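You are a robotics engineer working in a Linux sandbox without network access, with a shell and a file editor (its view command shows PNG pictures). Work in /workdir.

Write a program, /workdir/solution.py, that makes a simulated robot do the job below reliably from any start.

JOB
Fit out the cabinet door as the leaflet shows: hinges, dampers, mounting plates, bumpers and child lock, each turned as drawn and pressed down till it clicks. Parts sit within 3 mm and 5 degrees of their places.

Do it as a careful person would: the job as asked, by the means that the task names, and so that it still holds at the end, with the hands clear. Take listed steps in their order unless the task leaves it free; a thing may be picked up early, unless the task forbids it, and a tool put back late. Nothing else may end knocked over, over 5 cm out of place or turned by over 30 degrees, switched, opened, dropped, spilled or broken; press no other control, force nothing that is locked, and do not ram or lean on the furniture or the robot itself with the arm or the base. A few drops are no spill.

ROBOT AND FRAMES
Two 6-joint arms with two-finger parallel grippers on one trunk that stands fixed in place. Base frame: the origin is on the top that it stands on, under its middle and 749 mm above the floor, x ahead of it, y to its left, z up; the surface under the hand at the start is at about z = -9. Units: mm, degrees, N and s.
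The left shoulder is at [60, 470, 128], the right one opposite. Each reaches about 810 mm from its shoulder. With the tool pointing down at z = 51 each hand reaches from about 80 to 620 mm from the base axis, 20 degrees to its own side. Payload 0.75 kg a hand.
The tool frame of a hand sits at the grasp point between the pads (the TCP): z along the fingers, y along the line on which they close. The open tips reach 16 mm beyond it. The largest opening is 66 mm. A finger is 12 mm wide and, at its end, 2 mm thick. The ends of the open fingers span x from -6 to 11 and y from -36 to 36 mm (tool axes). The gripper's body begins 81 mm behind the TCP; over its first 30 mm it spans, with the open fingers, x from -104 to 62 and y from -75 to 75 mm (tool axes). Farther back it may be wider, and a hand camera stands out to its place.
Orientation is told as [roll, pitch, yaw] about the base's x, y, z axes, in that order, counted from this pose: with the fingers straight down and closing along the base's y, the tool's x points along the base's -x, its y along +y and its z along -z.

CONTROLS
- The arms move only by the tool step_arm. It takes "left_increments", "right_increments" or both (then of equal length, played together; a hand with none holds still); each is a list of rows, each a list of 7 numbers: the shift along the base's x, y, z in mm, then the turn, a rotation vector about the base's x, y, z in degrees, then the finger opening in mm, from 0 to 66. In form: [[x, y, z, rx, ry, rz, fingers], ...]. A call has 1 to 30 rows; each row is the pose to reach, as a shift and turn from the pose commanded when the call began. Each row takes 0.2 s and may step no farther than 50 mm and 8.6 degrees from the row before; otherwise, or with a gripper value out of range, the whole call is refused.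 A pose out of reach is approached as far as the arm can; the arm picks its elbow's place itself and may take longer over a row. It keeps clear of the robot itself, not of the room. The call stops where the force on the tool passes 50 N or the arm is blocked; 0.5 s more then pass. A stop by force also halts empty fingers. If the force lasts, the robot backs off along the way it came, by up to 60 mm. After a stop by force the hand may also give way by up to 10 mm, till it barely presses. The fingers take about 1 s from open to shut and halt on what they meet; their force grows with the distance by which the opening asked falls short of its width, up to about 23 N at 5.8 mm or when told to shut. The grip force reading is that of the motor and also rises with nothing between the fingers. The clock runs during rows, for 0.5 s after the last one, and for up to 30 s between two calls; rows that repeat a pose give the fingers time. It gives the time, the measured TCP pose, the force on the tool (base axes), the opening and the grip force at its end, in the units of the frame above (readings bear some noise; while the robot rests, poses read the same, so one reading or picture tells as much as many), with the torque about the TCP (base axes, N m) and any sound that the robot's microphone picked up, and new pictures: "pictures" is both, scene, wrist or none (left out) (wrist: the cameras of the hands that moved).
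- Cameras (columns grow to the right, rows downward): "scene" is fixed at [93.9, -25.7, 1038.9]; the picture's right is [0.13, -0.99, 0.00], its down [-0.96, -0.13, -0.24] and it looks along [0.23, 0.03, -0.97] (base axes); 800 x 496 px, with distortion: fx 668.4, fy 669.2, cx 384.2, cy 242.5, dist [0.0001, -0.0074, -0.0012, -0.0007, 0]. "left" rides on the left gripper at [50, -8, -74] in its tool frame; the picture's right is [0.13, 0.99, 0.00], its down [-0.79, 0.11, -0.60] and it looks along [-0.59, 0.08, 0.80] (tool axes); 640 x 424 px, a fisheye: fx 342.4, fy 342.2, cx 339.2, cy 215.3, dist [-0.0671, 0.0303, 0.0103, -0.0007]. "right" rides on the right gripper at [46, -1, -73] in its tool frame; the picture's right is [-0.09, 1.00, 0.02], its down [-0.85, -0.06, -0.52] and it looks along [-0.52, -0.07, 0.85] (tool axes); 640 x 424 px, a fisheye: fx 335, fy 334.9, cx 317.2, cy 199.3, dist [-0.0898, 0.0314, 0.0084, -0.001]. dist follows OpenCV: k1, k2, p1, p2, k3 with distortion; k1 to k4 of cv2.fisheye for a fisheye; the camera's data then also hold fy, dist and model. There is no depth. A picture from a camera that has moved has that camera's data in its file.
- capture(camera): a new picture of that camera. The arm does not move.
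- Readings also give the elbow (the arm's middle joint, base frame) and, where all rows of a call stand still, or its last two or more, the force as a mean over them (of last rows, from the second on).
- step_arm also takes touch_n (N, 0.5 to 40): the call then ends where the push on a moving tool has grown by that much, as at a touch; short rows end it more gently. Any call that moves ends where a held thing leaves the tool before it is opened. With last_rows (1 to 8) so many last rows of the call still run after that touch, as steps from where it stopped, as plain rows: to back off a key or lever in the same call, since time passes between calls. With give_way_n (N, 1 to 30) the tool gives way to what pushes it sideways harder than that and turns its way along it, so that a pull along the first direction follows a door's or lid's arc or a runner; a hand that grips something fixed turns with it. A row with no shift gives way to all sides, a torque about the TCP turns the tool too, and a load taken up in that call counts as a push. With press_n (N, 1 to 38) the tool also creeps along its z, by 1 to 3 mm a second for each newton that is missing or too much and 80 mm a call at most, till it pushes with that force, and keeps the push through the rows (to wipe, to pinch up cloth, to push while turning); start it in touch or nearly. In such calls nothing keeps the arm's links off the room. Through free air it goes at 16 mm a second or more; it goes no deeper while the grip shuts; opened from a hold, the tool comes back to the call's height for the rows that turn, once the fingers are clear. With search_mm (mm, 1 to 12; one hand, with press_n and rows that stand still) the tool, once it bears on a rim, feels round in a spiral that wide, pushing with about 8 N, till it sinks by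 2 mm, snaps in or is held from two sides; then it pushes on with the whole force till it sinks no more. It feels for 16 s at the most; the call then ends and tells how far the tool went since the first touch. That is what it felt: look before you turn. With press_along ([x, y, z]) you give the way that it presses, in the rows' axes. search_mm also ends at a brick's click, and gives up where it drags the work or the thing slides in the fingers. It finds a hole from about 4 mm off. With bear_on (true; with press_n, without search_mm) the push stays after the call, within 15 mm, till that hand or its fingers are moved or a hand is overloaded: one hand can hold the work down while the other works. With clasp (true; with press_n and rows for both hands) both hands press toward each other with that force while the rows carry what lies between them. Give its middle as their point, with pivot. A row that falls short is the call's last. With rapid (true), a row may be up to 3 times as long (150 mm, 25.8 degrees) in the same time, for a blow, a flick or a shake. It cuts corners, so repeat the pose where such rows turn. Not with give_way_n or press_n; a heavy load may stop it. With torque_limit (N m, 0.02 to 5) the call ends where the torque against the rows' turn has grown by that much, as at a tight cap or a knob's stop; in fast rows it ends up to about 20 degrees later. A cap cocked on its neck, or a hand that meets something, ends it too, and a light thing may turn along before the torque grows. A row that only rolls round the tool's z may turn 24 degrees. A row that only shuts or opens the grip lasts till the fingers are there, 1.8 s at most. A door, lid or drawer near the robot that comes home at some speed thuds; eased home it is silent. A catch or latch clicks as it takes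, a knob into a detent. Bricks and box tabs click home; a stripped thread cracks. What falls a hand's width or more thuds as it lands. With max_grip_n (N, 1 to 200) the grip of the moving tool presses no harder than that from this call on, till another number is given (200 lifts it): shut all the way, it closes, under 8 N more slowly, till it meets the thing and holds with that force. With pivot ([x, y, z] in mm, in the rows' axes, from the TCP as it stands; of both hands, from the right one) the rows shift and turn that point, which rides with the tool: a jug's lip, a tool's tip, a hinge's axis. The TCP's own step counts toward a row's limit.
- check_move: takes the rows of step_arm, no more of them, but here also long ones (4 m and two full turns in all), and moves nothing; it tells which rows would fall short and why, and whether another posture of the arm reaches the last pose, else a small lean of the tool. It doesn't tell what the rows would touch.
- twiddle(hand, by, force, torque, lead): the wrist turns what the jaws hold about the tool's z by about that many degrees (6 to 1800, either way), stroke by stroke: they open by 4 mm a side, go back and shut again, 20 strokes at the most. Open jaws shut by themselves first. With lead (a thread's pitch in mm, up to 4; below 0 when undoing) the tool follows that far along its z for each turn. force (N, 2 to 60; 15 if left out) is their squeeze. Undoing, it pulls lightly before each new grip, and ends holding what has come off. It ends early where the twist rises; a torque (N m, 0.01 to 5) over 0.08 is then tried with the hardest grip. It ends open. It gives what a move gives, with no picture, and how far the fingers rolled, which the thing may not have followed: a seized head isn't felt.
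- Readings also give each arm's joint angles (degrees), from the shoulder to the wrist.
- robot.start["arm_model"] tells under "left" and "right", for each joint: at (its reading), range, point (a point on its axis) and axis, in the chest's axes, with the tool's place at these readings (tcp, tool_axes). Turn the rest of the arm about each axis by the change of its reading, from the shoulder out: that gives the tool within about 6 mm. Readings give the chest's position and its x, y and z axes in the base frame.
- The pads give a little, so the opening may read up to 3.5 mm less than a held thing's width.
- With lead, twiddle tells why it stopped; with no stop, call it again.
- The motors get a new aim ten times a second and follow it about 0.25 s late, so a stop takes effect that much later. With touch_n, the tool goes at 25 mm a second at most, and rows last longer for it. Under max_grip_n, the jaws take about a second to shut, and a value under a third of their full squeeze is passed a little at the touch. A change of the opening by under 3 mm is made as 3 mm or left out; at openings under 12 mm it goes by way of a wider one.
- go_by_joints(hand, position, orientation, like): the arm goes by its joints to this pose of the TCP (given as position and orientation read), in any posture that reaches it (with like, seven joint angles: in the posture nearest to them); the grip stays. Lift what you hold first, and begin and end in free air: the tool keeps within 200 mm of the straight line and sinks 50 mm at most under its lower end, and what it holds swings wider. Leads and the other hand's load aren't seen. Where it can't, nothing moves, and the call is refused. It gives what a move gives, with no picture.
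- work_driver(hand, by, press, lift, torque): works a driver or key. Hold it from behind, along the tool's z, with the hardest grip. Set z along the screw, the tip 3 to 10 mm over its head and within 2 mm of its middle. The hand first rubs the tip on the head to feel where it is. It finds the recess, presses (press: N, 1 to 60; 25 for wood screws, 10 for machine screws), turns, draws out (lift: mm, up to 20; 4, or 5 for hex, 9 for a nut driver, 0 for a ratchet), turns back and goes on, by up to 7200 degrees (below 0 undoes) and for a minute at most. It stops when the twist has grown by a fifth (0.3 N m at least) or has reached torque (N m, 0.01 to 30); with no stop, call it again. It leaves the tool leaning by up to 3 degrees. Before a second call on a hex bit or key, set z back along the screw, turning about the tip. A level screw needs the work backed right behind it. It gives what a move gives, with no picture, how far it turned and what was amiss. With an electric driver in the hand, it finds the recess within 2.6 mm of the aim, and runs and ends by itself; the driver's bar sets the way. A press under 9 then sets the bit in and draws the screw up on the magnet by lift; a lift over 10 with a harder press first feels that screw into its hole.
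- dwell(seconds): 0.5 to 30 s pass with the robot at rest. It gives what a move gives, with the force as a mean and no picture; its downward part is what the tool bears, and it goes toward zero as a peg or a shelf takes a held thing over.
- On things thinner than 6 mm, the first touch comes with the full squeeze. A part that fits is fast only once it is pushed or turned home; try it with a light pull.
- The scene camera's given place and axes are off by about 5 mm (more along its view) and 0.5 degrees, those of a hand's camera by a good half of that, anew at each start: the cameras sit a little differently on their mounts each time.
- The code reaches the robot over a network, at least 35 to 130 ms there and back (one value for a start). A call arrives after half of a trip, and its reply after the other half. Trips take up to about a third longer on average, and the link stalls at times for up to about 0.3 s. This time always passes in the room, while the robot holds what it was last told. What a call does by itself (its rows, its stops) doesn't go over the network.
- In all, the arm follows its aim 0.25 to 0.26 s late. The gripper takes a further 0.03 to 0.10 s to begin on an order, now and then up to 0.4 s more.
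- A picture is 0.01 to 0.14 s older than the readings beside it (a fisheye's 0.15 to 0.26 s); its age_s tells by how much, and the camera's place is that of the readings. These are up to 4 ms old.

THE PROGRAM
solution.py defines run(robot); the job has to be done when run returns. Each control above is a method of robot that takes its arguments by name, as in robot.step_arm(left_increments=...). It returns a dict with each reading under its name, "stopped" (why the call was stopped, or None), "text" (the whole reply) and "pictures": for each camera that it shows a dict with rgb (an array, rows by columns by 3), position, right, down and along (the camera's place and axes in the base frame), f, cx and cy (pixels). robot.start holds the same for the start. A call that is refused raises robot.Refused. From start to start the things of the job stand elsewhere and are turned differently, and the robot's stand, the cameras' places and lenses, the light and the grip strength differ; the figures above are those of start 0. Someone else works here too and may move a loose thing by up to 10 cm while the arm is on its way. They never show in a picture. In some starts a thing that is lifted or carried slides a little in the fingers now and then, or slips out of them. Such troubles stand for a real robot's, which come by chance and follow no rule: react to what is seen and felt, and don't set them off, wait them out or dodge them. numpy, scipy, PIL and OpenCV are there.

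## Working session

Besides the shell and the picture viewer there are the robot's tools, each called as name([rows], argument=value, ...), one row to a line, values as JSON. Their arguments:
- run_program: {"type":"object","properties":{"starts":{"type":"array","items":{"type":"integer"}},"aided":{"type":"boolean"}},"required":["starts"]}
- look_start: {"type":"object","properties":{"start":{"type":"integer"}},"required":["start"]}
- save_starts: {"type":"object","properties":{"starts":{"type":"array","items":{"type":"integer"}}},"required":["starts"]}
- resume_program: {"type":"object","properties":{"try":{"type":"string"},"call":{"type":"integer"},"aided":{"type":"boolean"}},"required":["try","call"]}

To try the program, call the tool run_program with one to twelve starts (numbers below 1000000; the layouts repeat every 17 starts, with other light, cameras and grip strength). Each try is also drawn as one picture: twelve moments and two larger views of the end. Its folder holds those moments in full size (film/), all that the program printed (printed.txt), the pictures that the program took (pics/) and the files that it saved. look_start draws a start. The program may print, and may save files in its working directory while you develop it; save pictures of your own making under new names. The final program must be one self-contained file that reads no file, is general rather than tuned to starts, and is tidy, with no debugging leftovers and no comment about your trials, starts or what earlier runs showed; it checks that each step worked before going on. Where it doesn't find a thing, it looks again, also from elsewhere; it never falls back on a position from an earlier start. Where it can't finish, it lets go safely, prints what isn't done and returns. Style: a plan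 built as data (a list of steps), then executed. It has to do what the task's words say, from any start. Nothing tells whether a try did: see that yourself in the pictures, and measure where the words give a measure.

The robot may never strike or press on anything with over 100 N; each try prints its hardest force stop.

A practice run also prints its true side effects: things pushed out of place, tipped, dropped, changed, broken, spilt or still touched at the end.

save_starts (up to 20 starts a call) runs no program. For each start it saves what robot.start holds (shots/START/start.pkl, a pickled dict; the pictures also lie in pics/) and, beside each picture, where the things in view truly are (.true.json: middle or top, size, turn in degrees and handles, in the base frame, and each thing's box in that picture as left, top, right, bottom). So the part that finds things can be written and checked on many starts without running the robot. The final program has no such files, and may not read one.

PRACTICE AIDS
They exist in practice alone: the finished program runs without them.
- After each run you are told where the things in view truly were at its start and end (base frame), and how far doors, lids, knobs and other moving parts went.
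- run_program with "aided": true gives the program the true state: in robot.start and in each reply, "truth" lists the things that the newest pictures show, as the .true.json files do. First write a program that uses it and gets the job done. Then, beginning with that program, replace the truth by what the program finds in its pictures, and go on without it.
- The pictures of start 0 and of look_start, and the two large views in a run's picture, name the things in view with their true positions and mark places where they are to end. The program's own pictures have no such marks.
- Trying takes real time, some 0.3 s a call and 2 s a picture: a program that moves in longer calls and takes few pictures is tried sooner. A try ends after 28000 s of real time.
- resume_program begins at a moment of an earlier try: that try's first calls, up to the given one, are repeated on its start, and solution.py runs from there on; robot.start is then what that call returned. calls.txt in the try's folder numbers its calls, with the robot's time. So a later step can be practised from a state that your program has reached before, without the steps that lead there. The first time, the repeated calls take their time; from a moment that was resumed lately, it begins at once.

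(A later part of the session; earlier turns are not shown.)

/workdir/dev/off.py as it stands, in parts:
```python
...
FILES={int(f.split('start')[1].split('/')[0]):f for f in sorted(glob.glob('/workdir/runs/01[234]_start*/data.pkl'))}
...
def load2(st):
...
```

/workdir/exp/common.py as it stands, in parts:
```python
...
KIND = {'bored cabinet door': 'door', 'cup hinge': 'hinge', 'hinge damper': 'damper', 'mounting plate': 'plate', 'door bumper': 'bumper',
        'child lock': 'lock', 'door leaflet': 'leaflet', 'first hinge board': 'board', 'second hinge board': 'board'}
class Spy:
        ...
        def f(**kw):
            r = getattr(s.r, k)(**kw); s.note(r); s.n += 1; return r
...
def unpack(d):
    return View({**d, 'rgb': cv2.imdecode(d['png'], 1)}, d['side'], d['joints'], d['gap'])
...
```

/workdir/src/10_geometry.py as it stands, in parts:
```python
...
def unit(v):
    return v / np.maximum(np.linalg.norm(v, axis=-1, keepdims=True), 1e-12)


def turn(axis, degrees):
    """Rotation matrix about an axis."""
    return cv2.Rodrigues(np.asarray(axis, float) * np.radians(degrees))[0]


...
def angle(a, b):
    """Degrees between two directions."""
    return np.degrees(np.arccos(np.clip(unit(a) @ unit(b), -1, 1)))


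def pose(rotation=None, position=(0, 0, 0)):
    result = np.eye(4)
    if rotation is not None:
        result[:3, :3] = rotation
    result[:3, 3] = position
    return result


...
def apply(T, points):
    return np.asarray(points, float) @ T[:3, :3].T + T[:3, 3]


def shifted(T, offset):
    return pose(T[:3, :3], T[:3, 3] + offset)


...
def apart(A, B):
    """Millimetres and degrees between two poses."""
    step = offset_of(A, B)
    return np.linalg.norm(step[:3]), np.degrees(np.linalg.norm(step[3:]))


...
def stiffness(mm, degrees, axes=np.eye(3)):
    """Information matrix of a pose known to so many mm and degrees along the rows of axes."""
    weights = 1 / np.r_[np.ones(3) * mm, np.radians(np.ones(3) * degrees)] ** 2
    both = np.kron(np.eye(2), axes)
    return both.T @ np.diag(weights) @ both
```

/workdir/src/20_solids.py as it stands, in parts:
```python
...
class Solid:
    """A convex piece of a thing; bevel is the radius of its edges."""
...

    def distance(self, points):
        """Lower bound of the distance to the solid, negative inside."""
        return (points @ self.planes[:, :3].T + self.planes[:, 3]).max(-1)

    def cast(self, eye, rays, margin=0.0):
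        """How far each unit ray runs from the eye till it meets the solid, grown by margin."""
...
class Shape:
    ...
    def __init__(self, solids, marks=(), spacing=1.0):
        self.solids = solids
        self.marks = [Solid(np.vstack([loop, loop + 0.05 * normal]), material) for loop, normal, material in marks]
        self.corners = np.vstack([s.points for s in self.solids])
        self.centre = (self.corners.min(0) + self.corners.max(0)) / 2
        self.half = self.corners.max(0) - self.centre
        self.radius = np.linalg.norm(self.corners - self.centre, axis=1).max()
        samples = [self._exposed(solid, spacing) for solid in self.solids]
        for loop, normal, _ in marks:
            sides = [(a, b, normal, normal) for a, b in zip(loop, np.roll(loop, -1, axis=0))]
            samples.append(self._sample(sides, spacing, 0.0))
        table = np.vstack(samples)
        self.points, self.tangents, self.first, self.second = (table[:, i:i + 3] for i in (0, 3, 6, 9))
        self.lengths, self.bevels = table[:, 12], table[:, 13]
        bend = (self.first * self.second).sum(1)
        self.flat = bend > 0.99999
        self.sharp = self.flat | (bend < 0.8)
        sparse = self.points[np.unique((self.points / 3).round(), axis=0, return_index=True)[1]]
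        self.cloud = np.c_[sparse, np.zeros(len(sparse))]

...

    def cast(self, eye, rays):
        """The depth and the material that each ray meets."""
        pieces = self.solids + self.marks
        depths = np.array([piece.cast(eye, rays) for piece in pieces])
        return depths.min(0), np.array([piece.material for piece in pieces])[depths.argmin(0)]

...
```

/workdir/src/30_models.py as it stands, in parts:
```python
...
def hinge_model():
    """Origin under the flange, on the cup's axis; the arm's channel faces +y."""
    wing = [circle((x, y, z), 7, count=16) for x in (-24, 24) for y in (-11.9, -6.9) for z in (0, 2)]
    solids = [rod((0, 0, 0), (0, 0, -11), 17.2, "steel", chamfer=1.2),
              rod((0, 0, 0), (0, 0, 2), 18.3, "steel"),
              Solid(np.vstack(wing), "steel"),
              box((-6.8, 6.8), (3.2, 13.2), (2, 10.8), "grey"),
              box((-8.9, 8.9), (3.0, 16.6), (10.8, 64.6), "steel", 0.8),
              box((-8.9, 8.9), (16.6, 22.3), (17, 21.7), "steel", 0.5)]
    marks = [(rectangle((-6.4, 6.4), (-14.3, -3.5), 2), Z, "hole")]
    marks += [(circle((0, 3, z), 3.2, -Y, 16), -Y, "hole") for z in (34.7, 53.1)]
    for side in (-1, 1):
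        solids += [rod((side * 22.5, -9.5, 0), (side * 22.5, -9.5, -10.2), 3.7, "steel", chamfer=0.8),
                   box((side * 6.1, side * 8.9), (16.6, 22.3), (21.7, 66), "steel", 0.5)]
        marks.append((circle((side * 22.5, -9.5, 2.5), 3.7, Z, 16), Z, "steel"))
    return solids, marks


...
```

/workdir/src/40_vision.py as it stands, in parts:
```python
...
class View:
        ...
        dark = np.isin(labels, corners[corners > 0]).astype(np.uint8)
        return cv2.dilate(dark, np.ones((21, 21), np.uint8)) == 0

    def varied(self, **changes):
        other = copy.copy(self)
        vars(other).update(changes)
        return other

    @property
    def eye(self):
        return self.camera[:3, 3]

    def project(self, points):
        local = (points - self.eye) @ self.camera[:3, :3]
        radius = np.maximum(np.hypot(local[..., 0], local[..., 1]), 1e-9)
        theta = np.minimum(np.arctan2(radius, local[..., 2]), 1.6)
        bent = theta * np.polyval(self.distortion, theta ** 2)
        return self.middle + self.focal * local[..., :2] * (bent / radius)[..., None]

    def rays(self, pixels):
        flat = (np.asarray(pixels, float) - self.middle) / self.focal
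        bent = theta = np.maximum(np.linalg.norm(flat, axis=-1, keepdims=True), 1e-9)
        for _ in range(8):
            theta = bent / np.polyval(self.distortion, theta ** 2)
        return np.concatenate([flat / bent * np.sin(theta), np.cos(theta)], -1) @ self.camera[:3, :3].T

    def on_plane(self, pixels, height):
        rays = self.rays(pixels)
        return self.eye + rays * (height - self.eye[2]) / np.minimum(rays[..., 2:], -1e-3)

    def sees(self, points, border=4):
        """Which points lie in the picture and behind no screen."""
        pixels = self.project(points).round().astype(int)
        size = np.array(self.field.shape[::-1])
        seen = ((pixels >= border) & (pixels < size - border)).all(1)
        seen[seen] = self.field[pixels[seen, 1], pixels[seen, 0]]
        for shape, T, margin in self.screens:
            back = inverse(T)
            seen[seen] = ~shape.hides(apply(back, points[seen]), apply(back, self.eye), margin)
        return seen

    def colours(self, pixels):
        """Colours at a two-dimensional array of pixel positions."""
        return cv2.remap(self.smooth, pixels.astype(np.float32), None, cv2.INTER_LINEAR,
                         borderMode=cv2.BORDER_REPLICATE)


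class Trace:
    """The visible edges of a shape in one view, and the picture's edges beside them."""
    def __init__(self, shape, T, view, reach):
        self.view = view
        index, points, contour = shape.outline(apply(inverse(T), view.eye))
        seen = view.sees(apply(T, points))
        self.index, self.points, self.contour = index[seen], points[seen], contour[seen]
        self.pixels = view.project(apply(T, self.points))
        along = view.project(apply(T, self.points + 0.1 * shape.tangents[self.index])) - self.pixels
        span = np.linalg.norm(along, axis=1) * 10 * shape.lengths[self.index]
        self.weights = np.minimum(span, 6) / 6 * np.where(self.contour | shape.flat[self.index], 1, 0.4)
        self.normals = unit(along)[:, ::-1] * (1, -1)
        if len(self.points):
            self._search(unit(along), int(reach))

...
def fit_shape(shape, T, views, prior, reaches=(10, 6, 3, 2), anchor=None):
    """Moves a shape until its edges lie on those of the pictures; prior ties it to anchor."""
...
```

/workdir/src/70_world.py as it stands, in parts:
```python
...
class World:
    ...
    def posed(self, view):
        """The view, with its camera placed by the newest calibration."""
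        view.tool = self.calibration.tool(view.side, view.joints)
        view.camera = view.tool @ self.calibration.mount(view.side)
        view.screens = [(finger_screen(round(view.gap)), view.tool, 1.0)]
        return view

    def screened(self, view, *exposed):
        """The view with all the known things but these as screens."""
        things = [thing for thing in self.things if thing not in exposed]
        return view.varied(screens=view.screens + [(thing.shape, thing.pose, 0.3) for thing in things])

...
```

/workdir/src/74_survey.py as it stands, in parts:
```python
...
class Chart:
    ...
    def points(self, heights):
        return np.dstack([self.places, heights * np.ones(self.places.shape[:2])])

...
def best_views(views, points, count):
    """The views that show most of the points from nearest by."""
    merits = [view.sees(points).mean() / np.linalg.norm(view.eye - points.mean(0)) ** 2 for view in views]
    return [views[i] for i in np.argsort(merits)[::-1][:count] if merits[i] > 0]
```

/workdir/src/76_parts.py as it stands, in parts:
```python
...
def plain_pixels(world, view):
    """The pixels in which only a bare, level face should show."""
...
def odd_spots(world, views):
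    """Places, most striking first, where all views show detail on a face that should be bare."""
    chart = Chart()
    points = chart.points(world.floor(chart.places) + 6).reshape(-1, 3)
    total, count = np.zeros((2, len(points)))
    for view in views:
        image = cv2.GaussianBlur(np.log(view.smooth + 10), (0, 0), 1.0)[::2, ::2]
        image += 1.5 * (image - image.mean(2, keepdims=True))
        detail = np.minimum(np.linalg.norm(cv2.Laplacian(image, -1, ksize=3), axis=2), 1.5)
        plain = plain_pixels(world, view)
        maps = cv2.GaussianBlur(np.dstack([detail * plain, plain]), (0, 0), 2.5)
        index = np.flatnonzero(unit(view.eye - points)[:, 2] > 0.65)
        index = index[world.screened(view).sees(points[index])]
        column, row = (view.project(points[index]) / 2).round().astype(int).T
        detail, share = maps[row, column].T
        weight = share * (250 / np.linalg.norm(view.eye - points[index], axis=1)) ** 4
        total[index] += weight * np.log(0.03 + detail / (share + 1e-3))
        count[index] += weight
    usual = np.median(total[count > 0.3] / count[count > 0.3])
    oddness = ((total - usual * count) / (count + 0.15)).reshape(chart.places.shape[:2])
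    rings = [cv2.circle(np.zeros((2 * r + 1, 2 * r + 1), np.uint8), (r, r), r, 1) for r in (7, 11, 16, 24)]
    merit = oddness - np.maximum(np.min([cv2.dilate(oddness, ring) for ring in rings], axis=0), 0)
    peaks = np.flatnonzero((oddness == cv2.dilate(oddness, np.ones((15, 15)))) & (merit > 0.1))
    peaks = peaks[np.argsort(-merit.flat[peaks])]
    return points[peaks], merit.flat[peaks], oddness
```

```bash
cd /workdir && python3 - <<'E'
s=open('src/20_solids.py').read()
s=s.replace('''        self.marks = [Solid(np.vstack([loop, loop + 0.05 * normal]), material) for loop, normal, material in marks]
''','''        self.marks = [Solid(np.vstack([loop - 11.5 * (material == "hole") * normal, loop + 0.05 * normal]), material)
                      for loop, normal, material in marks]
''')
a=s.index('    def distance(self, points):\n        return np.min'); b=s.index('    def cast(self, eye, rays):')
s=s[:a]+'''    @property
    def holes(self):
        return [mark for mark in self.marks if mark.material == "hole"]

    def distance(self, points):
        result = np.min([solid.distance(points) for solid in self.solids], axis=0)
        close = np.flatnonzero(result < 3)
        for hole in self.holes if len(close) else ():
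            walls = hole.planes[hole.planes[:, 2] < 0.5]
            result[close] = np.maximum(result[close], -(points[close] @ walls[:, :3].T + walls[:, 3]).max(1))
        return result

    def hides(self, points, eye, margin):
        """Whether the shape, grown by margin, lies between each point and the eye."""
        ranges = np.linalg.norm(points - eye, axis=1)
        rays, way = (points - eye) / ranges[:, None], self.centre - eye
        if not (way @ way - (rays @ way) ** 2 < self.radius ** 2).any():
            return np.zeros(len(points), bool)
        depths = np.min([solid.cast(eye, rays, margin) for solid in self.solids], axis=0)
        hidden = depths < ranges
        for hole in self.holes if hidden.any() else ():
            hidden[hidden] = hole.cast(eye, rays[hidden], margin) > depths[hidden]
        return hidden

'''+s[b:]
open('src/20_solids.py','w').write(s)
s=open('src/30_models.py').read()
s=s.replace('''(-14.3, -3.5), 2), Z, "hole")]''','''(-14.3, -3.5), 2), Z, "steel")]''').replace('''-Y, 16), -Y, "hole")''','''-Y, 16), -Y, "steel")''')
open('src/30_models.py','w').write(s)
s=open('src/76_parts.py').read()
s=s.replace('''        image = cv2.GaussianBlur(np.log(view.smooth + 10), (0, 0), 1.0)[::2, ::2]
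        image += 1.5 * (image - image.mean(2, keepdims=True))
        detail = np.minimum(np.linalg.norm(cv2.Laplacian(image, -1, ksize=3), axis=2), 1.5)
        plain = plain_pixels(world, view)
''','''        image, plain = np.log(view.smooth[::2, ::2] + 10), plain_pixels(world, view)
        image = np.dstack([2.5 * image - 1.5 * image.mean(2, keepdims=True), np.ones_like(plain)]) * plain[..., None]
        fine, broad = (cv2.GaussianBlur(image, (0, 0), sigma) + 1e-6 for sigma in (0.8, 2.5))
        detail = np.minimum(np.linalg.norm(fine / fine[..., 3:] - broad / broad[..., 3:], axis=2), 0.5)
''').replace("np.log(0.03 + detail","np.log(0.01 + detail")
s+='''RESTS = {
    "hinge": [Z, (0, 0.94, -0.33), (0, 1, 0.05), (0, -0.98, 0.19), (0.77, -0.64, 0), (-0.77, -0.64, 0)],
    "damper": [Z, Y, X, -X, -Z, (0, -0.95, 0.3)],
    "plate": [Z, Y, (0, -0.79, -0.61), (0, -0.91, 0.41)],
    "bumper": [Z, Y, -Z, (0, 0.8, 0.6)],
    "lock": [Z, Y, -Y, X, -X, (0.87, 0, -0.5), (-0.87, 0, -0.5), (0, -0.92, -0.38)],
}


def resting(up):
    """The shortest rotation that brings this direction of a part to the top."""
    return turn(X, 180) if up[2] < -0.999 else turn(unit(np.cross(up, Z)), angle(np.array(up), Z))


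class Patch:
    """The edges around a place in one view, by direction, for trying outlines at many shifts at once."""

    HALF, BINS = 140, 8

    def __init__(self, view, centre, shifts):
        self.view = view
        self.step = 1.2 * view.focal[0] / np.linalg.norm(centre - view.eye)
        self.middle = view.project(centre)
        self.moves = ((view.project(centre + shifts) - self.middle) / self.step).round().astype(int)
        self.reach = min(abs(self.moves).max(), 60)
        self.moves = np.clip(self.moves, -self.reach, self.reach) + self.reach
        pixels = self.middle + self.step * (np.mgrid[:2 * self.HALF, :2 * self.HALF][::-1].transpose(1, 2, 0) - self.HALF)
        dx, dy = ((view.colours(pixels + way) - view.colours(pixels - way)) / 2 for way in 1.2 * np.eye(2))
        floor = 0.035 * view.colours(pixels).mean(2) + view.grain
        ways = np.arange(self.BINS) * np.pi / self.BINS
        energy = np.array([((np.cos(way) * dx + np.sin(way) * dy) ** 2).sum(2) for way in ways], np.float32)
        strength = energy / (energy + floor.astype(np.float32) ** 2 + 4 * np.roll(energy, self.BINS // 2, axis=0))
        strength = np.array([(layer + cv2.dilate(layer, np.ones((3, 3)))) / 2 for layer in strength])
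        self.windows = np.lib.stride_tricks.sliding_window_view(strength, (2 * self.reach + 1,) * 2, (1, 2))

    def merits(self, shape, T):
        """How well the shape's edges agree with the picture's at each shift."""
        trace = Trace(shape, T, self.view, 0)
        cells = ((trace.pixels - self.middle) / self.step).round().astype(int) + self.HALF - self.reach
        column, row = np.clip(cells, 0, self.windows.shape[1] - 1).T
        way = (np.arctan2(*trace.normals.T[::-1]) / np.pi * self.BINS).round().astype(int) % self.BINS
        total = np.tensordot(trace.weights.astype(np.float32), self.windows[way, row, column], 1)
        return total[self.moves[:, 1], self.moves[:, 0]] - 0.45 * trace.weights.sum()


def pose_guesses(world, kind, spot, views, radius):
    """Poses of a part near a spot, likeliest first."""
    shape = world.shapes[kind]
    across = np.arange(-radius, radius + 1, 1.5)
    places = np.array([p for p in itertools.product(across, across) if np.hypot(*p) <= radius])
    floors = world.floor(spot[:2] + places)
    base = world.floor(spot[:2])
    heights = np.arange(max(floors.min() - 12, world.table), floors.max() + 7, 3)
    shifts = np.array([(*place, height - base) for height in heights for place in places])
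    patches = [Patch(view, np.r_[spot[:2], base + shape.half.min()], shifts) for view in views]
    guesses = []
    for up in RESTS[kind]:
        for yaw in range(0, 1 if kind == "bumper" and abs(up[2]) == 1 else 360, 15):
            rotation = turn(Z, yaw) @ resting(up)
            T = pose(rotation, np.r_[(spot - rotation @ shape.centre)[:2], base - (shape.corners @ rotation[2]).min()])
            merits = sum(patch.merits(shape, T) for patch in patches)
            guesses.append((merits.max(), shifted(T, shifts[merits.argmax()])))
    return [T for _, T in sorted(guesses, key=lambda guess: -guess[0])]


'''
open('src/76_parts.py','w').write(s)
s=open('src/40_vision.py').read()
s=s.replace("        if len(self.points):\n            self._search","        if len(self.points) and reach:\n            self._search")
open('src/40_vision.py','w').write(s)
E
cd dev && cat > v3.py <<'E'
from off import *
R={}
for st in (map(int,sys.argv[2:]) if sys.argv[2:] else FILES):
    D,w,A=load2(st)
    for i,(t,vs) in enumerate(D['close']):
        k=KIND[t['name']]
        if k not in sys.argv[1]: continue
        V=[w.posed(unpack(d)) for d in vs]; c=apply(w.fix,t['centre']); sh=w.shapes[k]; t0=time.time()
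        G=pose_guesses(w,k,c+(3,-3,0),V,12); t1=time.time(); S=[w.screened(v) for v in V]
        F=[fit_shape(sh,T,S,stiffness(3,10),(6,4,2)) for T in G[:8]]; m=[f.support*(1-.35/max(f.score,.01)) for f in F]; j=int(np.argmax(m)); f=F[j]
        other=max([x for x,g in zip(m,F) if (angle(g.pose[:3,2],f.pose[:3,2]) if k=='bumper' else apart(g.pose,f.pose)[1])>25],default=-99)
        print(st,k,len(V),'#%d score %.2f merit %d/%d'%(j,f.score,m[j],other),apply(f.pose,sh.centre)-c,'tilt %d/%d'%(angle(f.pose[:3,2],Z),t['tilt']),'up',f.pose[2,:3],'%.1f+%.1fs'%(t1-t0,time.time()-t1))
        R[st,i]=f.pose
pickle.dump(R,open('/workdir/tmp/fit_%s.pkl'%sys.argv[1],'wb'))
E
export OMP_NUM_THREADS=1 OPENBLAS_NUM_THREADS=1; python3 v3.py hinge,lock > /tmp/a.txt & python3 v3.py damper; python3 v3.py bumper; python3 v3.py plate > /tmp/b.txt; wait; cat /tmp/a.txt; cut -c1-90 /tmp/b.txt
```

```text
7 damper 4 #0 score 0.52 merit 40/9 [-0.24  0.44  0.27] tilt 73/73 up [ 0.01 -0.96  0.28] 0.6+0.2s
7 damper 4 #0 score 0.55 merit 42/16 [-0.33 -0.12 -0.16] tilt 0/0 up [-0.    0.02  1.  ] 0.6+0.2s
102 damper 4 #5 score 0.59 merit 55/4 [-0.39  0.2   0.47] tilt 74/73 up [-0.   -0.96  0.27] 0.5+0.2s
102 damper 4 #1 score 0.54 merit 44/-2 [-0.13  0.36  0.03] tilt 71/73 up [ 0.03 -0.95  0.32] 0.5+0.2s
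103 damper 4 #2 score 0.55 merit 46/17 [-0.49  0.53  0.03] tilt 89/90 up [-0.01  1.    0.01] 0.5+0.2s
103 damper 4 #1 score 0.49 merit 31/4 [ 0.52 -0.07 -0.04] tilt 1/0 up [-0.    0.03  1.  ] 0.5+0.2s
104 damper 4 #0 score 0.56 merit 54/22 [0.05 0.   0.34] tilt 90/90 up [ 0.04  1.   -0.  ] 0.5+0.2s
104 damper 4 #0 score 0.58 merit 49/10 [ 0.07 -0.48 -0.2 ] tilt 89/90 up [0.01 1.   0.  ] 0.5+0.2s
105 damper 4 #1 score 0.52 merit 41/13 [0.31 0.93 1.15] tilt 178/180 up [-0.01 -0.01 -1.  ] 0.5+0.2s
105 damper 4 #0 score 0.57 merit 53/22 [0.12 0.2  0.2 ] tilt 179/180 up [-0.01  0.01 -1.  ] 0.5+0.2s
106 damper 4 #1 score 0.49 merit 30/2 [ 0.79 -0.35  0.18] tilt 74/73 up [ 0.01 -0.96  0.26] 0.5+0.2s
106 damper 4 #0 score 0.54 merit 44/17 [ 0.01 -0.23  0.06] tilt 89/90 up [-0.    1.    0.01] 0.5+0.2s
107 damper 4 #0 score 0.56 merit 55/3 [0.14 0.64 0.19] tilt 90/90 up [-0.  1. -0.] 0.6+0.2s
107 damper 4 #0 score 0.62 merit 71/19 [-0.07 -0.08  0.58] tilt 0/0 up [-0.    0.01  1.  ] 0.5+0.2s
108 damper 4 #2 score 0.55 merit 49/10 [-0.43 -0.08 -0.2 ] tilt 179/180 up [-0.  0. -1.] 0.5+0.2s
108 damper 4 #2 score 0.49 merit 33/4 [ 0.66  0.12 -0.49] tilt 179/180 up [ 0.01  0.01 -1.  ] 0.5+0.2s
110 damper 4 #0 score 0.55 merit 49/3 [-0.45  0.34 -0.15] tilt 90/90 up [ 0.01  1.   -0.01] 0.5+0.2s
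110 damper 4 #1 score 0.54 merit 54/15 [ 0.49  0.36 -0.73] tilt 89/90 up [0.01 1.   0.02] 0.5+0.2s
111 damper 2 #0 score 0.49 merit 18/3 [0.06 0.52 0.45] tilt 89/90 up [0.02 1.   0.01] 0.3+0.1s
111 damper 4 #1 score 0.53 merit 42/6 [ 0.11  0.72 -0.42] tilt 90/90 up [-0.02  1.   -0.01] 0.5+0.2s
112 damper 4 #0 score 0.54 merit 47/9 [ 0.06  0.57 -0.09] tilt 90/90 up [ 0.    1.   -0.01] 0.5+0.2s
112 damper 4 #0 score 0.57 merit 43/25 [ 0.88  0.83 -0.29] tilt 88/90 up [0.   1.   0.03] 0.5+0.2s
113 damper 4 #0 score 0.55 merit 51/2 [0.39 0.42 0.04] tilt 90/90 up [ 0.    1.   -0.01] 0.5+0.2s
113 damper 4 #0 score 0.53 merit 43/12 [-0.63  0.32 -0.45] tilt 88/90 up [-0.01  1.    0.03] 0.6+0.2s
114 damper 4 #0 score 0.54 merit 41/7 [-0.3   0.53  0.01] tilt 0/0 up [0.02 0.   1.  ] 0.5+0.2s
114 damper 4 #1 score 0.52 merit 39/11 [-0.29 -0.7  -0.28] tilt 89/90 up [0.01 1.   0.01] 0.5+0.2s
115 damper 4 #0 score 0.57 merit 57/4 [0.38 0.61 0.61] tilt 90/90 up [ 0.03  1.   -0.  ] 0.6+0.2s
115 damper 4 #0 score 0.58 merit 55/22 [0.21 0.3  0.37] tilt 89/90 up [0.01 1.   0.  ] 0.5+0.2s
116 damper 4 #0 score 0.55 merit 47/10 [-0.5   0.96  1.51] tilt 0/0 up [0.01 0.01 1.  ] 0.5+0.2s
116 damper 4 #2 score 0.58 merit 51/23 [0.18 0.05 0.92] tilt 178/180 up [-0.01  0.02 -1.  ] 0.5+0.2s
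117 damper 4 #0 score 0.53 merit 46/11 [-0.16  0.29 -0.72] tilt 89/90 up [-0.01  1.    0.01] 0.6+0.2s
117 damper 4 #0 score 0.55 merit 56/14 [ 0.75  0.22 -0.9 ] tilt 88/90 up [-0.    1.    0.02] 0.5+0.2s
118 damper 4 #1 score 0.52 merit 39/6 [0.25 0.85 0.71] tilt 88/90 up [-0.    1.    0.02] 0.5+0.2s
118 damper 4 #4 score 0.55 merit 45/20 [0.14 0.06 0.48] tilt 91/90 up [-0.01  1.   -0.02] 0.5+0.2s
7 bumper 4 #4 score 0.64 merit 21/-7 [-0.48  0.93 -0.32] tilt 91/92 up [ 0.08  1.   -0.03] 0.2+0.1s
7 bumper 4 #0 score 0.53 merit 15/1 [-0.25  0.45  0.3 ] tilt 179/180 up [-0.01  0.01 -1.  ] 0.2+0.2s
102 bumper 4 #1 score 0.55 merit 18/7 [-0.23  0.94  0.26] tilt 91/92 up [ 0.06  1.   -0.03] 0.2+0.1s
102 bumper 4 #7 score 0.67 merit 30/14 [-0.16  0.09  0.1 ] tilt 91/92 up [-0.02  1.   -0.02] 0.2+0.1s
103 bumper 4 #0 score 0.64 merit 31/9 [-0.46  0.1   0.28] tilt 179/180 up [-0.    0.01 -1.  ] 0.2+0.1s
103 bumper 4 #1 score 0.57 merit 23/6 [-0.18  0.14 -0.54] tilt 92/92 up [ 0.02  1.   -0.04] 0.2+0.2s
104 bumper 4 #0 score 0.66 merit 29/16 [-0.14  0.01  0.25] tilt 1/0 up [ 0.01 -0.02  1.  ] 0.2+0.1s
104 bumper 4 #0 score 0.65 merit 22/15 [-0.23  0.57 -0.1 ] tilt 1/0 up [-0.01  0.02  1.  ] 0.2+0.2s
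105 bumper 4 #0 score 0.67 merit 31/19 [0.31 0.76 1.22] tilt 0/0 up [ 0.01 -0.    1.  ] 0.2+0.1s
105 bumper 4 #0 score 0.47 merit 10/0 [ 0.28  0.73 -0.19] tilt 92/92 up [ 0.04  1.   -0.04] 0.2+0.2s
106 bumper 4 #0 score 0.66 merit 21/11 [0.68 0.9  0.63] tilt 0/0 up [-0.01 -0.    1.  ] 0.2+0.1s
106 bumper 4 #0 score 0.70 merit 22/12 [-0.06  0.6   0.46] tilt 1/0 up [-0.02 -0.    1.  ] 0.2+0.2s
107 bumper 4 #0 score 0.65 merit 31/11 [-0.31  0.52 -0.21] tilt 91/92 up [ 0.06  1.   -0.02] 0.2+0.1s
107 bumper 4 #1 score 0.63 merit 25/9 [-0.07  0.02 -0.53] tilt 91/92 up [-0.03  1.   -0.02] 0.2+0.1s
108 bumper 4 #3 score 0.48 merit 9/0 [-0.69  0.42  0.15] tilt 92/92 up [ 0.05  1.   -0.04] 0.2+0.1s
108 bumper 4 #1 score 0.52 merit 16/7 [ 0.05  0.43 -0.72] tilt 91/92 up [-0.    1.   -0.03] 0.2+0.1s
110 bumper 4 #3 score 0.59 merit 26/12 [ 0.14  0.05 -0.34] tilt 92/92 up [-0.05  1.   -0.04] 0.2+0.2s
110 bumper 4 #2 score 0.52 merit 12/11 [ 0.58  0.2  -0.9 ] tilt 51/58 up [0.   0.78 0.63] 0.2+0.1s
111 bumper 4 #0 score 0.57 merit 19/10 [0.31 0.21 0.55] tilt 92/92 up [-0.06  1.   -0.04] 0.2+0.1s
111 bumper 4 #0 score 0.48 merit 14/2 [-0.26  0.08  0.47] tilt 92/92 up [-0.03  1.   -0.04] 0.2+0.1s
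112 bumper 4 #1 score 0.45 merit 8/1 [-0.82 -0.29 -0.18] tilt 92/92 up [-0.06  1.   -0.04] 0.2+0.1s
112 bumper 4 #0 score 0.69 merit 28/13 [ 0.27 -0.32  0.04] tilt 91/92 up [-0.01  1.   -0.03] 0.2+0.1s
113 bumper 4 #0 score 0.67 merit 22/13 [-0.41  0.53 -0.04] tilt 1/0 up [0.01 0.03 1.  ] 0.2+0.1s
113 bumper 4 #1 score 0.57 merit 20/0 [-0.15 -0.03  0.25] tilt 92/92 up [-0.    1.   -0.04] 0.2+0.1s
114 bumper 4 #1 score 0.62 merit 24/12 [ 0.06 -0.41  0.01] tilt 92/92 up [ 0.03  1.   -0.04] 0.2+0.1s
114 bumper 4 #0 score 0.47 merit 11/5 [ 0.13 -0.49 -0.07] tilt 93/92 up [-0.07  1.   -0.06] 0.2+0.1s
115 bumper 4 #1 score 0.51 merit 15/-4 [0.54 0.58 0.49] tilt 89/92 up [-0.03  1.    0.  ] 0.2+0.1s
115 bumper 4 #1 score 0.70 merit 36/19 [-0.06  0.48  0.16] tilt 91/92 up [ 0.05  1.   -0.02] 0.2+0.1s
116 bumper 4 #0 score 0.60 merit 23/1 [-0.09  0.46  0.98] tilt 91/92 up [-0.01  1.   -0.03] 0.2+0.2s
116 bumper 4 #1 score 0.57 merit 20/-4 [ 0.15  0.44 -0.03] tilt 92/92 up [-0.06  1.   -0.04] 0.2+0.1s
117 bumper 4 #0 score 0.57 merit 24/11 [-0.76  0.55 -0.4 ] tilt 91/92 up [-0.11  0.99 -0.03] 0.2+0.2s
117 bumper 4 #0 score 0.53 merit 14/6 [ 0.71  0.14 -0.24] tilt 93/92 up [-0.01  1.   -0.06] 0.2+0.1s
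118 bumper 4 #0 score 0.52 merit 16/5 [0.15 0.24 0.25] tilt 92/92 up [ 0.02  1.   -0.04] 0.2+0.1s
118 bumper 4 #0 score 0.65 merit 27/10 [ 0.08 -0.33  0.65] tilt 177/180 up [-0.   -0.04 -1.  ] 0.2+0.1s
7 hinge 4 #0 score 0.60 merit 189/-30 [-0.72  0.27  0.05] tilt 85/85 up [-0.01  1.    0.08] 1.2+0.3s
7 hinge 4 #0 score 0.59 merit 110/-56 [-0.74 -0.3   0.18] tilt 0/1 up [-0. -0.  1.] 0.9+0.3s
7 lock 4 #1 score 0.69 merit 104/60 [-0.14  0.56  0.12] tilt 0/0 up [0. 0. 1.] 0.8+0.2s
102 hinge 4 #0 score 0.63 merit 149/-34 [0.12 0.29 0.21] tilt 0/1 up [-0.   -0.01  1.  ] 0.9+0.3s
102 hinge 4 #0 score 0.61 merit 116/-54 [-0.15  0.43 -0.43] tilt 0/1 up [ 0.   -0.01  1.  ] 0.9+0.3s
102 lock 4 #0 score 0.61 merit 102/62 [ 0.13 -0.04 -0.52] tilt 90/90 up [ 0.  1. -0.] 0.8+0.2s
103 hinge 4 #0 score 0.59 merit 102/-48 [-0.68  0.82 -0.68] tilt 0/1 up [-0. -0.  1.] 0.9+0.3s
103 hinge 4 #0 score 0.58 merit 95/-34 [ 0.21  0.08 -0.62] tilt 0/1 up [-0.   -0.01  1.  ] 0.9+0.3s
103 lock 4 #0 score 0.59 merit 89/49 [ 0.79 -0.34 -1.03] tilt 89/90 up [-0.    1.    0.01] 0.7+0.2s
104 hinge 4 #0 score 0.58 merit 100/-45 [ 0.21  0.31 -0.43] tilt 0/1 up [-0.   -0.01  1.  ] 0.9+0.3s
104 hinge 4 #0 score 0.61 merit 115/-59 [-0.24  0.45 -0.73] tilt 0/1 up [-0.   -0.01  1.  ] 0.9+0.3s
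104 lock 4 #0 score 0.67 merit 103/64 [-0.26 -0.15 -0.33] tilt 0/0 up [0.01 0.   1.  ] 0.8+0.2s
105 hinge 4 #0 score 0.59 merit 119/-44 [0.36 0.06 0.93] tilt 0/1 up [-0.01 -0.    1.  ] 0.9+0.3s
105 hinge 4 #1 score 0.61 merit 107/-51 [ 0.12 -0.33 -0.14] tilt 0/1 up [-0. -0.  1.] 0.9+0.3s
105 lock 2 #3 score 0.66 merit 58/34 [0.02 0.8  0.64] tilt 89/90 up [ 0.   -1.    0.01] 0.4+0.1s
106 hinge 4 #0 score 0.59 merit 94/-38 [ 0.71  0.81 -0.13] tilt 0/1 up [-0.01 -0.    1.  ] 0.9+0.3s
106 hinge 4 #0 score 0.62 merit 118/-47 [-0.38 -0.18  0.52] tilt 0/1 up [-0. -0.  1.] 0.9+0.3s
106 lock 4 #0 score 0.61 merit 89/52 [-0.15 -0.45  0.88] tilt 89/90 up [0. 1. 0.] 0.8+0.2s
107 hinge 4 #1 score 0.59 merit 115/-75 [-0.29  0.62  0.2 ] tilt 0/1 up [-0.   -0.01  1.  ] 1.0+0.3s
107 hinge 4 #0 score 0.63 merit 128/-68 [-0.88  0.04  0.01] tilt 0/1 up [ 0. -0.  1.] 1.0+0.3s
107 lock 4 #2 score 0.69 merit 135/86 [ 0.42 -0.18 -0.11] tilt 89/90 up [0.01 1.   0.  ] 0.8+0.2s
108 hinge 4 #0 score 0.58 merit 104/-56 [-1.3   0.88  0.24] tilt 0/1 up [-0.01 -0.    1.  ] 1.0+0.3s
108 hinge 4 #0 score 0.55 merit 86/-60 [ 0.19  1.14 -0.84] tilt 0/1 up [-0. -0.  1.] 0.9+0.3s
108 lock 4 #2 score 0.63 merit 90/49 [ 0.98  0.93 -0.51] tilt 0/0 up [0.01 0.01 1.  ] 0.8+0.2s
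110 hinge 4 #0 score 0.59 merit 118/-75 [-0.69  0.41 -0.32] tilt 0/1 up [-0.01 -0.    1.  ] 0.9+0.3s
110 hinge 4 #1 score 0.59 merit 111/-61 [-0.23 -0.35 -0.73] tilt 0/1 up [-0.   -0.01  1.  ] 0.9+0.3s
110 lock 4 #2 score 0.62 merit 103/54 [ 0.53  0.28 -0.42] tilt 90/90 up [ 0.    1.   -0.01] 0.7+0.2s
111 hinge 4 #0 score 0.61 merit 114/-45 [-0.16  0.68 -0.13] tilt 0/1 up [-0. -0.  1.] 0.8+0.3s
111 hinge 4 #0 score 0.57 merit 107/-66 [0.11 0.57 0.01] tilt 0/1 up [-0. -0.  1.] 0.9+0.3s
111 lock 4 #0 score 0.56 merit 79/44 [-0.09  0.51  0.06] tilt 89/90 up [-0.01  1.    0.  ] 0.7+0.2s
112 hinge 4 #0 score 0.60 merit 117/-56 [-0.54  0.29  0.19] tilt 0/1 up [-0.01 -0.01  1.  ] 0.9+0.3s
112 hinge 4 #0 score 0.62 merit 101/-31 [ 0.45 -0.09 -0.04] tilt 0/1 up [-0. -0.  1.] 0.9+0.3s
112 lock 4 #2 score 0.68 merit 90/54 [ 0.63 -0.01  0.2 ] tilt 0/0 up [0.01 0.   1.  ] 0.7+0.2s
113 hinge 4 #0 score 0.57 merit 92/-45 [-0.42  0.41 -0.59] tilt 0/1 up [-0.01 -0.01  1.  ] 0.9+0.3s
113 hinge 4 #0 score 0.58 merit 116/-53 [-0.95  0.37 -0.03] tilt 0/1 up [-0. -0.  1.] 0.9+0.3s
113 lock 4 #2 score 0.69 merit 109/58 [-0.57 -0.01  0.09] tilt 0/0 up [0. 0. 1.] 0.8+0.2s
114 hinge 4 #0 score 0.60 merit 112/-58 [-0.58  0.35  0.11] tilt 0/1 up [-0.   -0.01  1.  ] 0.9+0.3s
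114 hinge 4 #1 score 0.61 merit 107/-45 [ 0.1  -0.29  0.11] tilt 0/1 up [-0. -0.  1.] 0.9+0.3s
114 lock 4 #1 score 0.67 merit 98/59 [-0.16 -0.08 -0.42] tilt 0/0 up [ 0. -0.  1.] 0.7+0.2s
115 hinge 4 #0 score 0.60 merit 134/-58 [0.07 0.41 0.16] tilt 0/1 up [-0. -0.  1.] 0.9+0.3s
115 hinge 4 #0 score 0.61 merit 106/-40 [-0.03 -0.07 -0.57] tilt 0/1 up [-0.   -0.01  1.  ] 0.9+0.3s
115 lock 4 #0 score 0.61 merit 90/49 [ 0.18  0.39 -0.53] tilt 89/90 up [-0.01  1.    0.01] 0.7+0.2s
116 hinge 4 #0 score 0.47 merit 83/-27 [-0.52  0.13  0.24] tilt 85/84 up [0.01 1.   0.08] 0.9+0.3s
116 hinge 4 #0 score 0.55 merit 139/-68 [-0.14  0.35  1.06] tilt 108/108 up [ 0.    0.95 -0.31] 0.9+0.3s
116 lock 4 #0 score 0.57 merit 72/39 [0.48 0.16 0.33] tilt 90/90 up [ 0.01  1.   -0.01] 0.7+0.2s
117 hinge 4 #0 score 0.57 merit 108/-62 [-0.74  0.5   0.12] tilt 0/1 up [-0.   -0.01  1.  ] 0.9+0.3s
117 hinge 4 #0 score 0.57 merit 172/-34 [ 0.56  0.32 -0.95] tilt 85/85 up [-0.    1.    0.08] 0.9+0.3s
117 lock 4 #2 score 0.66 merit 102/56 [ 0.77 -0.39  0.07] tilt 0/0 up [ 0.01 -0.    1.  ] 0.8+0.2s
118 hinge 4 #1 score 0.58 merit 102/-38 [0.25 0.29 0.26] tilt 0/1 up [-0. -0.  1.] 0.9+0.3s
118 hinge 4 #0 score 0.57 merit 126/-60 [-0.15 -0.31  0.94] tilt 89/90 up [-0.7  -0.71  0.  ] 0.9+0.3s
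118 lock 4 #1 score 0.66 merit 89/56 [ 0.08 -0.85  0.65] tilt 0/0 up [0.01 0.   1.  ] 0.7+0.2s
7 plate 4 #0 score 0.56 merit 63/-37 [-0.31  0.68 -0.3 ] tilt 0/0 up [ 0.   -0.01  1.  ] 0
7 plate 4 #0 score 0.52 merit 52/-22 [-0.54  0.54 -0.82] tilt 0/0 up [0.01 0.01 1.  ] 0.4+
102 plate 4 #0 score 0.53 merit 58/-18 [-0.46  0.6   0.4 ] tilt 0/0 up [0.01 0.   1.  ] 0.
102 plate 4 #0 score 0.55 merit 62/-21 [-0.26 -0.32  0.09] tilt 0/0 up [0. 0. 1.] 0.4+0.2s
103 plate 4 #0 score 0.55 merit 61/-28 [-0.55  0.75 -0.64] tilt 0/0 up [ 0. -0.  1.] 0.4+0
103 plate 4 #1 score 0.50 merit 43/-19 [ 0.47  0.32 -0.92] tilt 0/0 up [0.   0.01 1.  ] 0.
104 plate 4 #0 score 0.50 merit 41/-28 [0.54 0.25 0.12] tilt 0/0 up [-0.  0.  1.] 0.4+0.2s
104 plate 4 #0 score 0.53 merit 56/-18 [ 0.03  0.16 -0.13] tilt 0/0 up [-0. -0.  1.] 0.4+0
105 plate 4 #0 score 0.53 merit 54/-18 [-0.49  1.05  0.87] tilt 0/0 up [0.   0.01 1.  ] 0.
105 plate 4 #2 score 0.57 merit 61/-19 [ 0.14 -0.06  0.15] tilt 0/0 up [-0.  0.  1.] 0.4+0
106 plate 4 #1 score 0.51 merit 41/-22 [0.79 1.15 0.01] tilt 0/0 up [ 0.01 -0.    1.  ] 0.
106 plate 4 #0 score 0.54 merit 49/-6 [-0.34 -0.15  0.64] tilt 0/0 up [-0.01 -0.    1.  ] 
107 plate 4 #0 score 0.53 merit 60/-21 [ 0.39  1.05 -0.14] tilt 0/0 up [ 0. -0.  1.] 0.4+0
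107 plate 4 #1 score 0.57 merit 69/-15 [ 0.35  0.34 -0.35] tilt 0/0 up [-0.  0.  1.] 0.4+0
108 plate 4 #0 score 0.48 merit 38/-29 [-0.52  0.28 -0.59] tilt 0/0 up [-0.01 -0.01  1.  ]
108 plate 4 #1 score 0.50 merit 42/-23 [ 0.56  0.83 -1.29] tilt 1/0 up [-0.02 -0.01  1.  ]
110 plate 4 #0 score 0.49 merit 46/-37 [-0.66  0.62  0.6 ] tilt 0/0 up [ 0.01 -0.01  1.  ]
110 plate 4 #1 score 0.51 merit 50/-25 [ 0.26 -0.47 -0.37] tilt 0/0 up [ 0.   -0.01  1.  ]
111 plate 4 #0 score 0.52 merit 51/-24 [-0.71  0.99  0.08] tilt 0/0 up [ 0. -0.  1.] 0.4+0
111 plate 4 #0 score 0.51 merit 49/-10 [0.4  0.41 0.2 ] tilt 0/0 up [ 0. -0.  1.] 0.4+0.2s
112 plate 4 #0 score 0.52 merit 52/-26 [ 0.01 -0.28 -0.26] tilt 0/0 up [0. 0. 1.] 0.4+0.2s
112 plate 4 #0 score 0.52 merit 42/-5 [ 1.07 -0.31 -0.77] tilt 0/0 up [0. 0. 1.] 0.4+0.2s
113 plate 4 #0 score 0.50 merit 44/-23 [-0.   -0.05  0.04] tilt 0/0 up [ 0. -0.  1.] 0.4+0
113 plate 4 #0 score 0.55 merit 60/-23 [-0.72  0.01  0.13] tilt 0/0 up [-0. -0.  1.] 0.4+0
114 plate 4 #0 score 0.54 merit 60/-19 [-0.26 -0.54 -0.09] tilt 0/0 up [0.   0.01 1.  ] 0.
114 plate 4 #0 score 0.56 merit 61/-16 [-0.3  -0.2  -0.75] tilt 0/0 up [ 0.   -0.01  1.  ]
115 plate 4 #1 score 0.54 merit 63/-40 [-0.53  1.13  0.59] tilt 0/0 up [ 0.01 -0.    1.  ]
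115 plate 4 #0 score 0.57 merit 64/-19 [-0.45 -0.1  -0.08] tilt 0/0 up [0.   0.01 1.  ] 0.
116 plate 4 #1 score 0.51 merit 45/-18 [-0.73  0.34  0.22] tilt 1/0 up [-0.   -0.02  1.  ]
116 plate 4 #1 score 0.56 merit 58/-14 [-0.2  -0.03  0.09] tilt 0/0 up [-0.  0.  1.] 0.4+0
117 plate 4 #0 score 0.52 merit 59/-38 [-0.44 -0.29 -0.51] tilt 0/0 up [-0.  0.  1.] 0.4+0
117 plate 4 #0 score 0.54 merit 59/-22 [ 0.8  -0.06 -0.95] tilt 0/0 up [ 0.01 -0.01  1.  ]
118 plate 4 #1 score 0.55 merit 59/-30 [-0.4   0.57  0.6 ] tilt 0/0 up [ 0. -0.  1.] 0.4+0
118 plate 4 #1 score 0.54 merit 51/-26 [-0.18  0.26  0.38] tilt 0/0 up [0.01 0.01 1.  ] 0.
```

```bash
cd /workdir/dev && cat > v4.py <<'E'
from off import *
RAD=dict(hinge=30,lock=22,plate=24,damper=14,bumper=12)
for st in (map(int,sys.argv[1:]) if sys.argv[1:] else FILES):
    D,w,A=load2(st); t0=time.time(); P,M,O=odd_spots(w,A); T=[t for t in D['truth'] if KIND[t['name']] in RAD]; C=apply(w.fix,[t['centre'] for t in T])
    P=list(P[M>.25]); M=list(M[M>.25])
    for s in w.slabs.values():
        for h in s.shape.holes:
            if h.radius>10: P.append(apply(s.pose,h.centre+11*Z)); M.append(0)
    S=[w.screened(v) for v in A]; R=[]
    for p,m in zip(P,M):
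        V=best_views(S,p+np.array(list(itertools.product((-9,9),(-9,9),(0,12)))),4)
        if len(V)<2: continue
        for k in RAD:
            sh=w.shapes[k]; G=pose_guesses(w,k,p,[v.varied(screens=v.screens[:1]) for v in V[:3]],RAD[k])
            F=[fit_shape(sh,g,V,stiffness(3,10),(4,3,2)) for g in G[:4]]; f=max(F,key=lambda f:f.support*(1-.35/max(f.score,.01))); c=apply(f.pose,sh.centre)
            d=np.linalg.norm(C-c,axis=1); j=d.argmin(); R.append(dict(k=k,m=m,score=f.score,merit=f.support*(1-.35/max(f.score,.01)),near=KIND[T[j]['name']],d=d[j],j=j,pose=f.pose,spot=p))
    pickle.dump(R,open(f'/workdir/tmp/det_{st}.pkl','wb')); print(st,len(P),'%.0fs'%(time.time()-t0))
    for k in RAD:
        print('  ',k,' '.join('%s%d/%.2f(%.1f)'%('*' if r['near']==k and r['d']<4 else r['near'][0] if r['d']<35 else '',r['merit'],r['score'],r['m']) for r in sorted([r for r in R if r['k']==k],key=lambda r:-r['merit'])[:9 if k=='bumper' else 5]),flush=True)
E
export OMP_NUM_THREADS=1 OPENBLAS_NUM_THREADS=1; python3 v4.py 7 102 103 108 110 > /tmp/a.txt & python3 v4.py 112 114 116 117 118; wait; cat /tmp/a.txt
```

```text
112 28 84s
   hinge *75/0.59(0.7) *75/0.59(0.6) *75/0.59(0.0) *66/0.60(0.0) *66/0.60(0.8)
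   lock *38/0.63(1.5) 0/0.34(0.3) -1/0.33(0.3) -3/0.28(0.3) -4/0.32(0.3)
   plate *35/0.53(0.4) *30/0.51(0.8) d1/0.36(0.7) l-1/0.33(1.5) -2/0.24(0.3)
   damper *14/0.47(1.3) *14/0.47(1.2) *12/0.51(0.7) 2/0.39(0.4) l0/0.35(1.5)
   bumper *15/0.65(1.6) h5/0.46(0.0) h5/0.46(0.0) 3/0.45(0.6) 2/0.41(0.7) 2/0.43(0.8) b1/0.41(0.9) d0/0.37(0.7) 0/0.38(0.4)
114 34 95s
   hinge *83/0.62(0.7) *83/0.62(0.0) *80/0.60(0.3) *80/0.62(0.6) *80/0.59(0.6)
   lock *73/0.66(1.4) 2/0.39(0.7) 0/0.32(0.6) -1/0.33(0.3) -1/0.28(0.4)
   plate *43/0.55(0.6) *31/0.52(0.8) 0/0.37(0.6) -1/0.20(0.4) -1/0.29(0.6)
   damper *22/0.51(1.4) *21/0.50(0.0) *21/0.50(0.8) *21/0.51(1.2) p8/0.51(0.6)
   bumper *14/0.59(1.2) 9/0.53(0.0) h5/0.45(0.0) h5/0.43(0.0) p4/0.50(0.6) *3/0.43(0.9) d3/0.40(1.4) 3/0.43(0.7) 2/0.44(0.6)
116 28 84s
   hinge *90/0.54(0.6) 8/0.47(0.5) 0/0.37(0.5) 0/0.00(0.3) -3/0.15(1.2)
   lock *32/0.54(0.6) 0/0.35(0.4) h0/0.34(0.6) -1/0.29(1.2) -1/0.29(0.3)
   plate *36/0.52(0.9) *34/0.52(1.0) *33/0.51(0.6) -1/0.27(1.2) d-4/0.32(1.3)
   damper *26/0.54(0.0) *26/0.54(0.4) *21/0.52(1.3) 7/0.52(0.6) 4/0.50(0.4)
   bumper 10/0.56(0.0) *9/0.53(1.3) p5/0.49(0.6) d4/0.43(1.3) 2/0.56(0.4) l1/0.38(0.6) 1/0.39(0.4) d0/0.36(0.4) 0/0.34(1.2)
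117 34 99s
   hinge *100/0.61(0.4) *90/0.61(0.0) *88/0.61(0.5) *87/0.61(0.3) *51/0.45(0.6)
   lock *70/0.64(1.5) 0/0.30(0.5) -3/0.28(0.3) -4/0.29(1.0) -11/0.26(0.5)
   plate *45/0.53(0.9) *41/0.52(0.0) *40/0.51(0.3) *34/0.49(0.0) -2/0.29(0.3)
   damper *21/0.49(1.1) *16/0.47(1.1) l2/0.37(1.5) 0/0.30(0.5) -1/0.33(0.5)
   bumper 8/0.52(0.0) 8/0.49(0.0) *6/0.46(1.2) *5/0.50(0.9) h3/0.41(0.0) 1/0.42(0.4) 1/0.38(0.5) d0/0.37(1.1) 0/0.36(0.3)
118 31 89s
   hinge *67/0.58(0.4) *67/0.58(0.0) 0/0.35(0.3) -2/0.28(2.0) -8/0.25(0.5)
   lock *60/0.66(1.9) 2/0.38(0.4) -1/0.32(0.3) -1/0.33(0.5) -5/0.20(2.0)
   plate *32/0.49(1.3) *31/0.52(0.9) 2/0.49(2.0) d0/0.35(1.0) -1/0.31(0.3)
   damper *13/0.45(1.3) *8/0.46(1.0) 6/0.52(1.1) 1/0.40(0.5) -1/0.29(2.0)
   bumper *13/0.60(1.8) 12/0.58(0.0) 8/0.52(0.0) h5/0.49(0.0) 2/0.41(0.4) 1/0.49(0.6) d1/0.39(1.0) 1/0.40(1.1) *0/0.36(0.9)
7 39 111s
   hinge *89/0.61(0.4) *82/0.59(0.5) *76/0.57(0.0) *73/0.57(0.4) *69/0.56(0.3)
   lock *76/0.68(1.4) 1/0.37(0.3) 1/0.37(0.3) 0/0.37(0.6) 0/0.34(0.7)
   plate *45/0.55(0.5) *44/0.55(0.0) *44/0.55(0.5) *38/0.53(0.7) b7/0.40(0.9)
   damper *26/0.54(0.0) *22/0.54(1.4) *21/0.49(1.4) *19/0.48(1.7) 8/0.50(0.0)
   bumper 8/0.50(0.0) h5/0.43(0.0) *3/0.41(0.9) p2/0.40(0.7) p2/0.40(0.0) 2/0.42(0.3) 1/0.39(0.5) *0/0.37(0.9) d0/0.36(1.4)
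102 40 113s
   hinge *107/0.66(0.0) *106/0.65(0.3) *106/0.65(0.3) *90/0.61(0.3) *87/0.60(0.5)
   lock *40/0.55(1.8) 0/0.36(0.3) 0/0.35(0.7) -1/0.30(0.5) -1/0.28(1.0)
   plate *43/0.53(0.6) 0/0.42(0.5) -1/0.22(1.0) -2/0.31(0.3) -3/0.32(0.3)
   damper d16/0.45(1.2) *15/0.49(0.9) *14/0.50(1.1) 5/0.39(0.3) 3/0.40(0.3)
   bumper *17/0.65(1.5) 8/0.50(0.0) h8/0.47(0.0) 5/0.45(0.0) *5/0.45(1.0) h3/0.41(0.0) 2/0.42(0.5) 2/0.41(0.3) 2/0.40(0.3)
103 28 86s
   hinge *95/0.63(0.5) *84/0.61(0.0) *67/0.56(0.0) *51/0.55(0.5) 2/0.38(1.2)
   lock *48/0.61(0.7) 0/0.36(0.5) 0/0.34(1.2) -5/0.27(0.3) b-6/0.29(1.0)
   plate *21/0.45(0.5) *18/0.50(0.4) l2/0.36(0.7) b1/0.37(1.0) h1/0.36(0.0)
   damper *22/0.51(1.4) *16/0.50(1.0) p1/0.38(0.4) 1/0.37(0.3) l1/0.36(0.7)
   bumper *9/0.52(1.1) *7/0.59(1.0) h5/0.49(0.0) h5/0.47(0.0) 4/0.48(0.5) d2/0.40(1.0) 1/0.41(0.5) p1/0.39(0.5) l0/0.35(0.7)
108 33 93s
   hinge *71/0.59(0.4) *71/0.59(0.0) *62/0.60(0.5) h18/0.40(0.4) h4/0.36(0.3)
   lock l7/0.38(1.4) 0/0.28(0.3) 0/0.34(1.4) 0/0.34(1.1) -1/0.28(0.5)
   plate *31/0.50(0.5) *27/0.47(0.5) *20/0.52(0.8) 2/0.39(1.1) b1/0.36(0.8)
   damper *13/0.45(1.5) *12/0.46(1.1) p5/0.43(0.5) 1/0.37(1.4) 0/0.36(0.5)
   bumper 10/0.55(0.0) 8/0.51(0.0) 7/0.50(0.5) h4/0.42(0.0) p2/0.45(0.5) 2/0.42(0.4) 2/0.43(0.5) d1/0.38(1.5) p1/0.39(0.8)
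110 33 92s
   hinge *79/0.56(0.3) *76/0.56(0.0) *76/0.56(0.5) *69/0.58(0.0) *67/0.59(0.4)
   lock *67/0.62(1.3) 2/0.42(1.4) 0/0.34(1.4) 0/0.34(0.6) -1/0.34(0.3)
   plate *30/0.50(0.3) *23/0.47(0.8) 0/0.33(1.4) -1/0.28(0.6) -2/0.33(0.3)
   damper *25/0.51(1.8) *13/0.45(1.4) 6/0.45(0.3) 3/0.45(1.4) 2/0.44(1.4)
   bumper *11/0.55(0.4) b11/0.56(0.0) 10/0.52(0.0) *10/0.52(1.0) 3/0.44(0.0) 3/0.41(0.0) 2/0.41(0.4) 1/0.39(0.3) d0/0.36(1.4)
```

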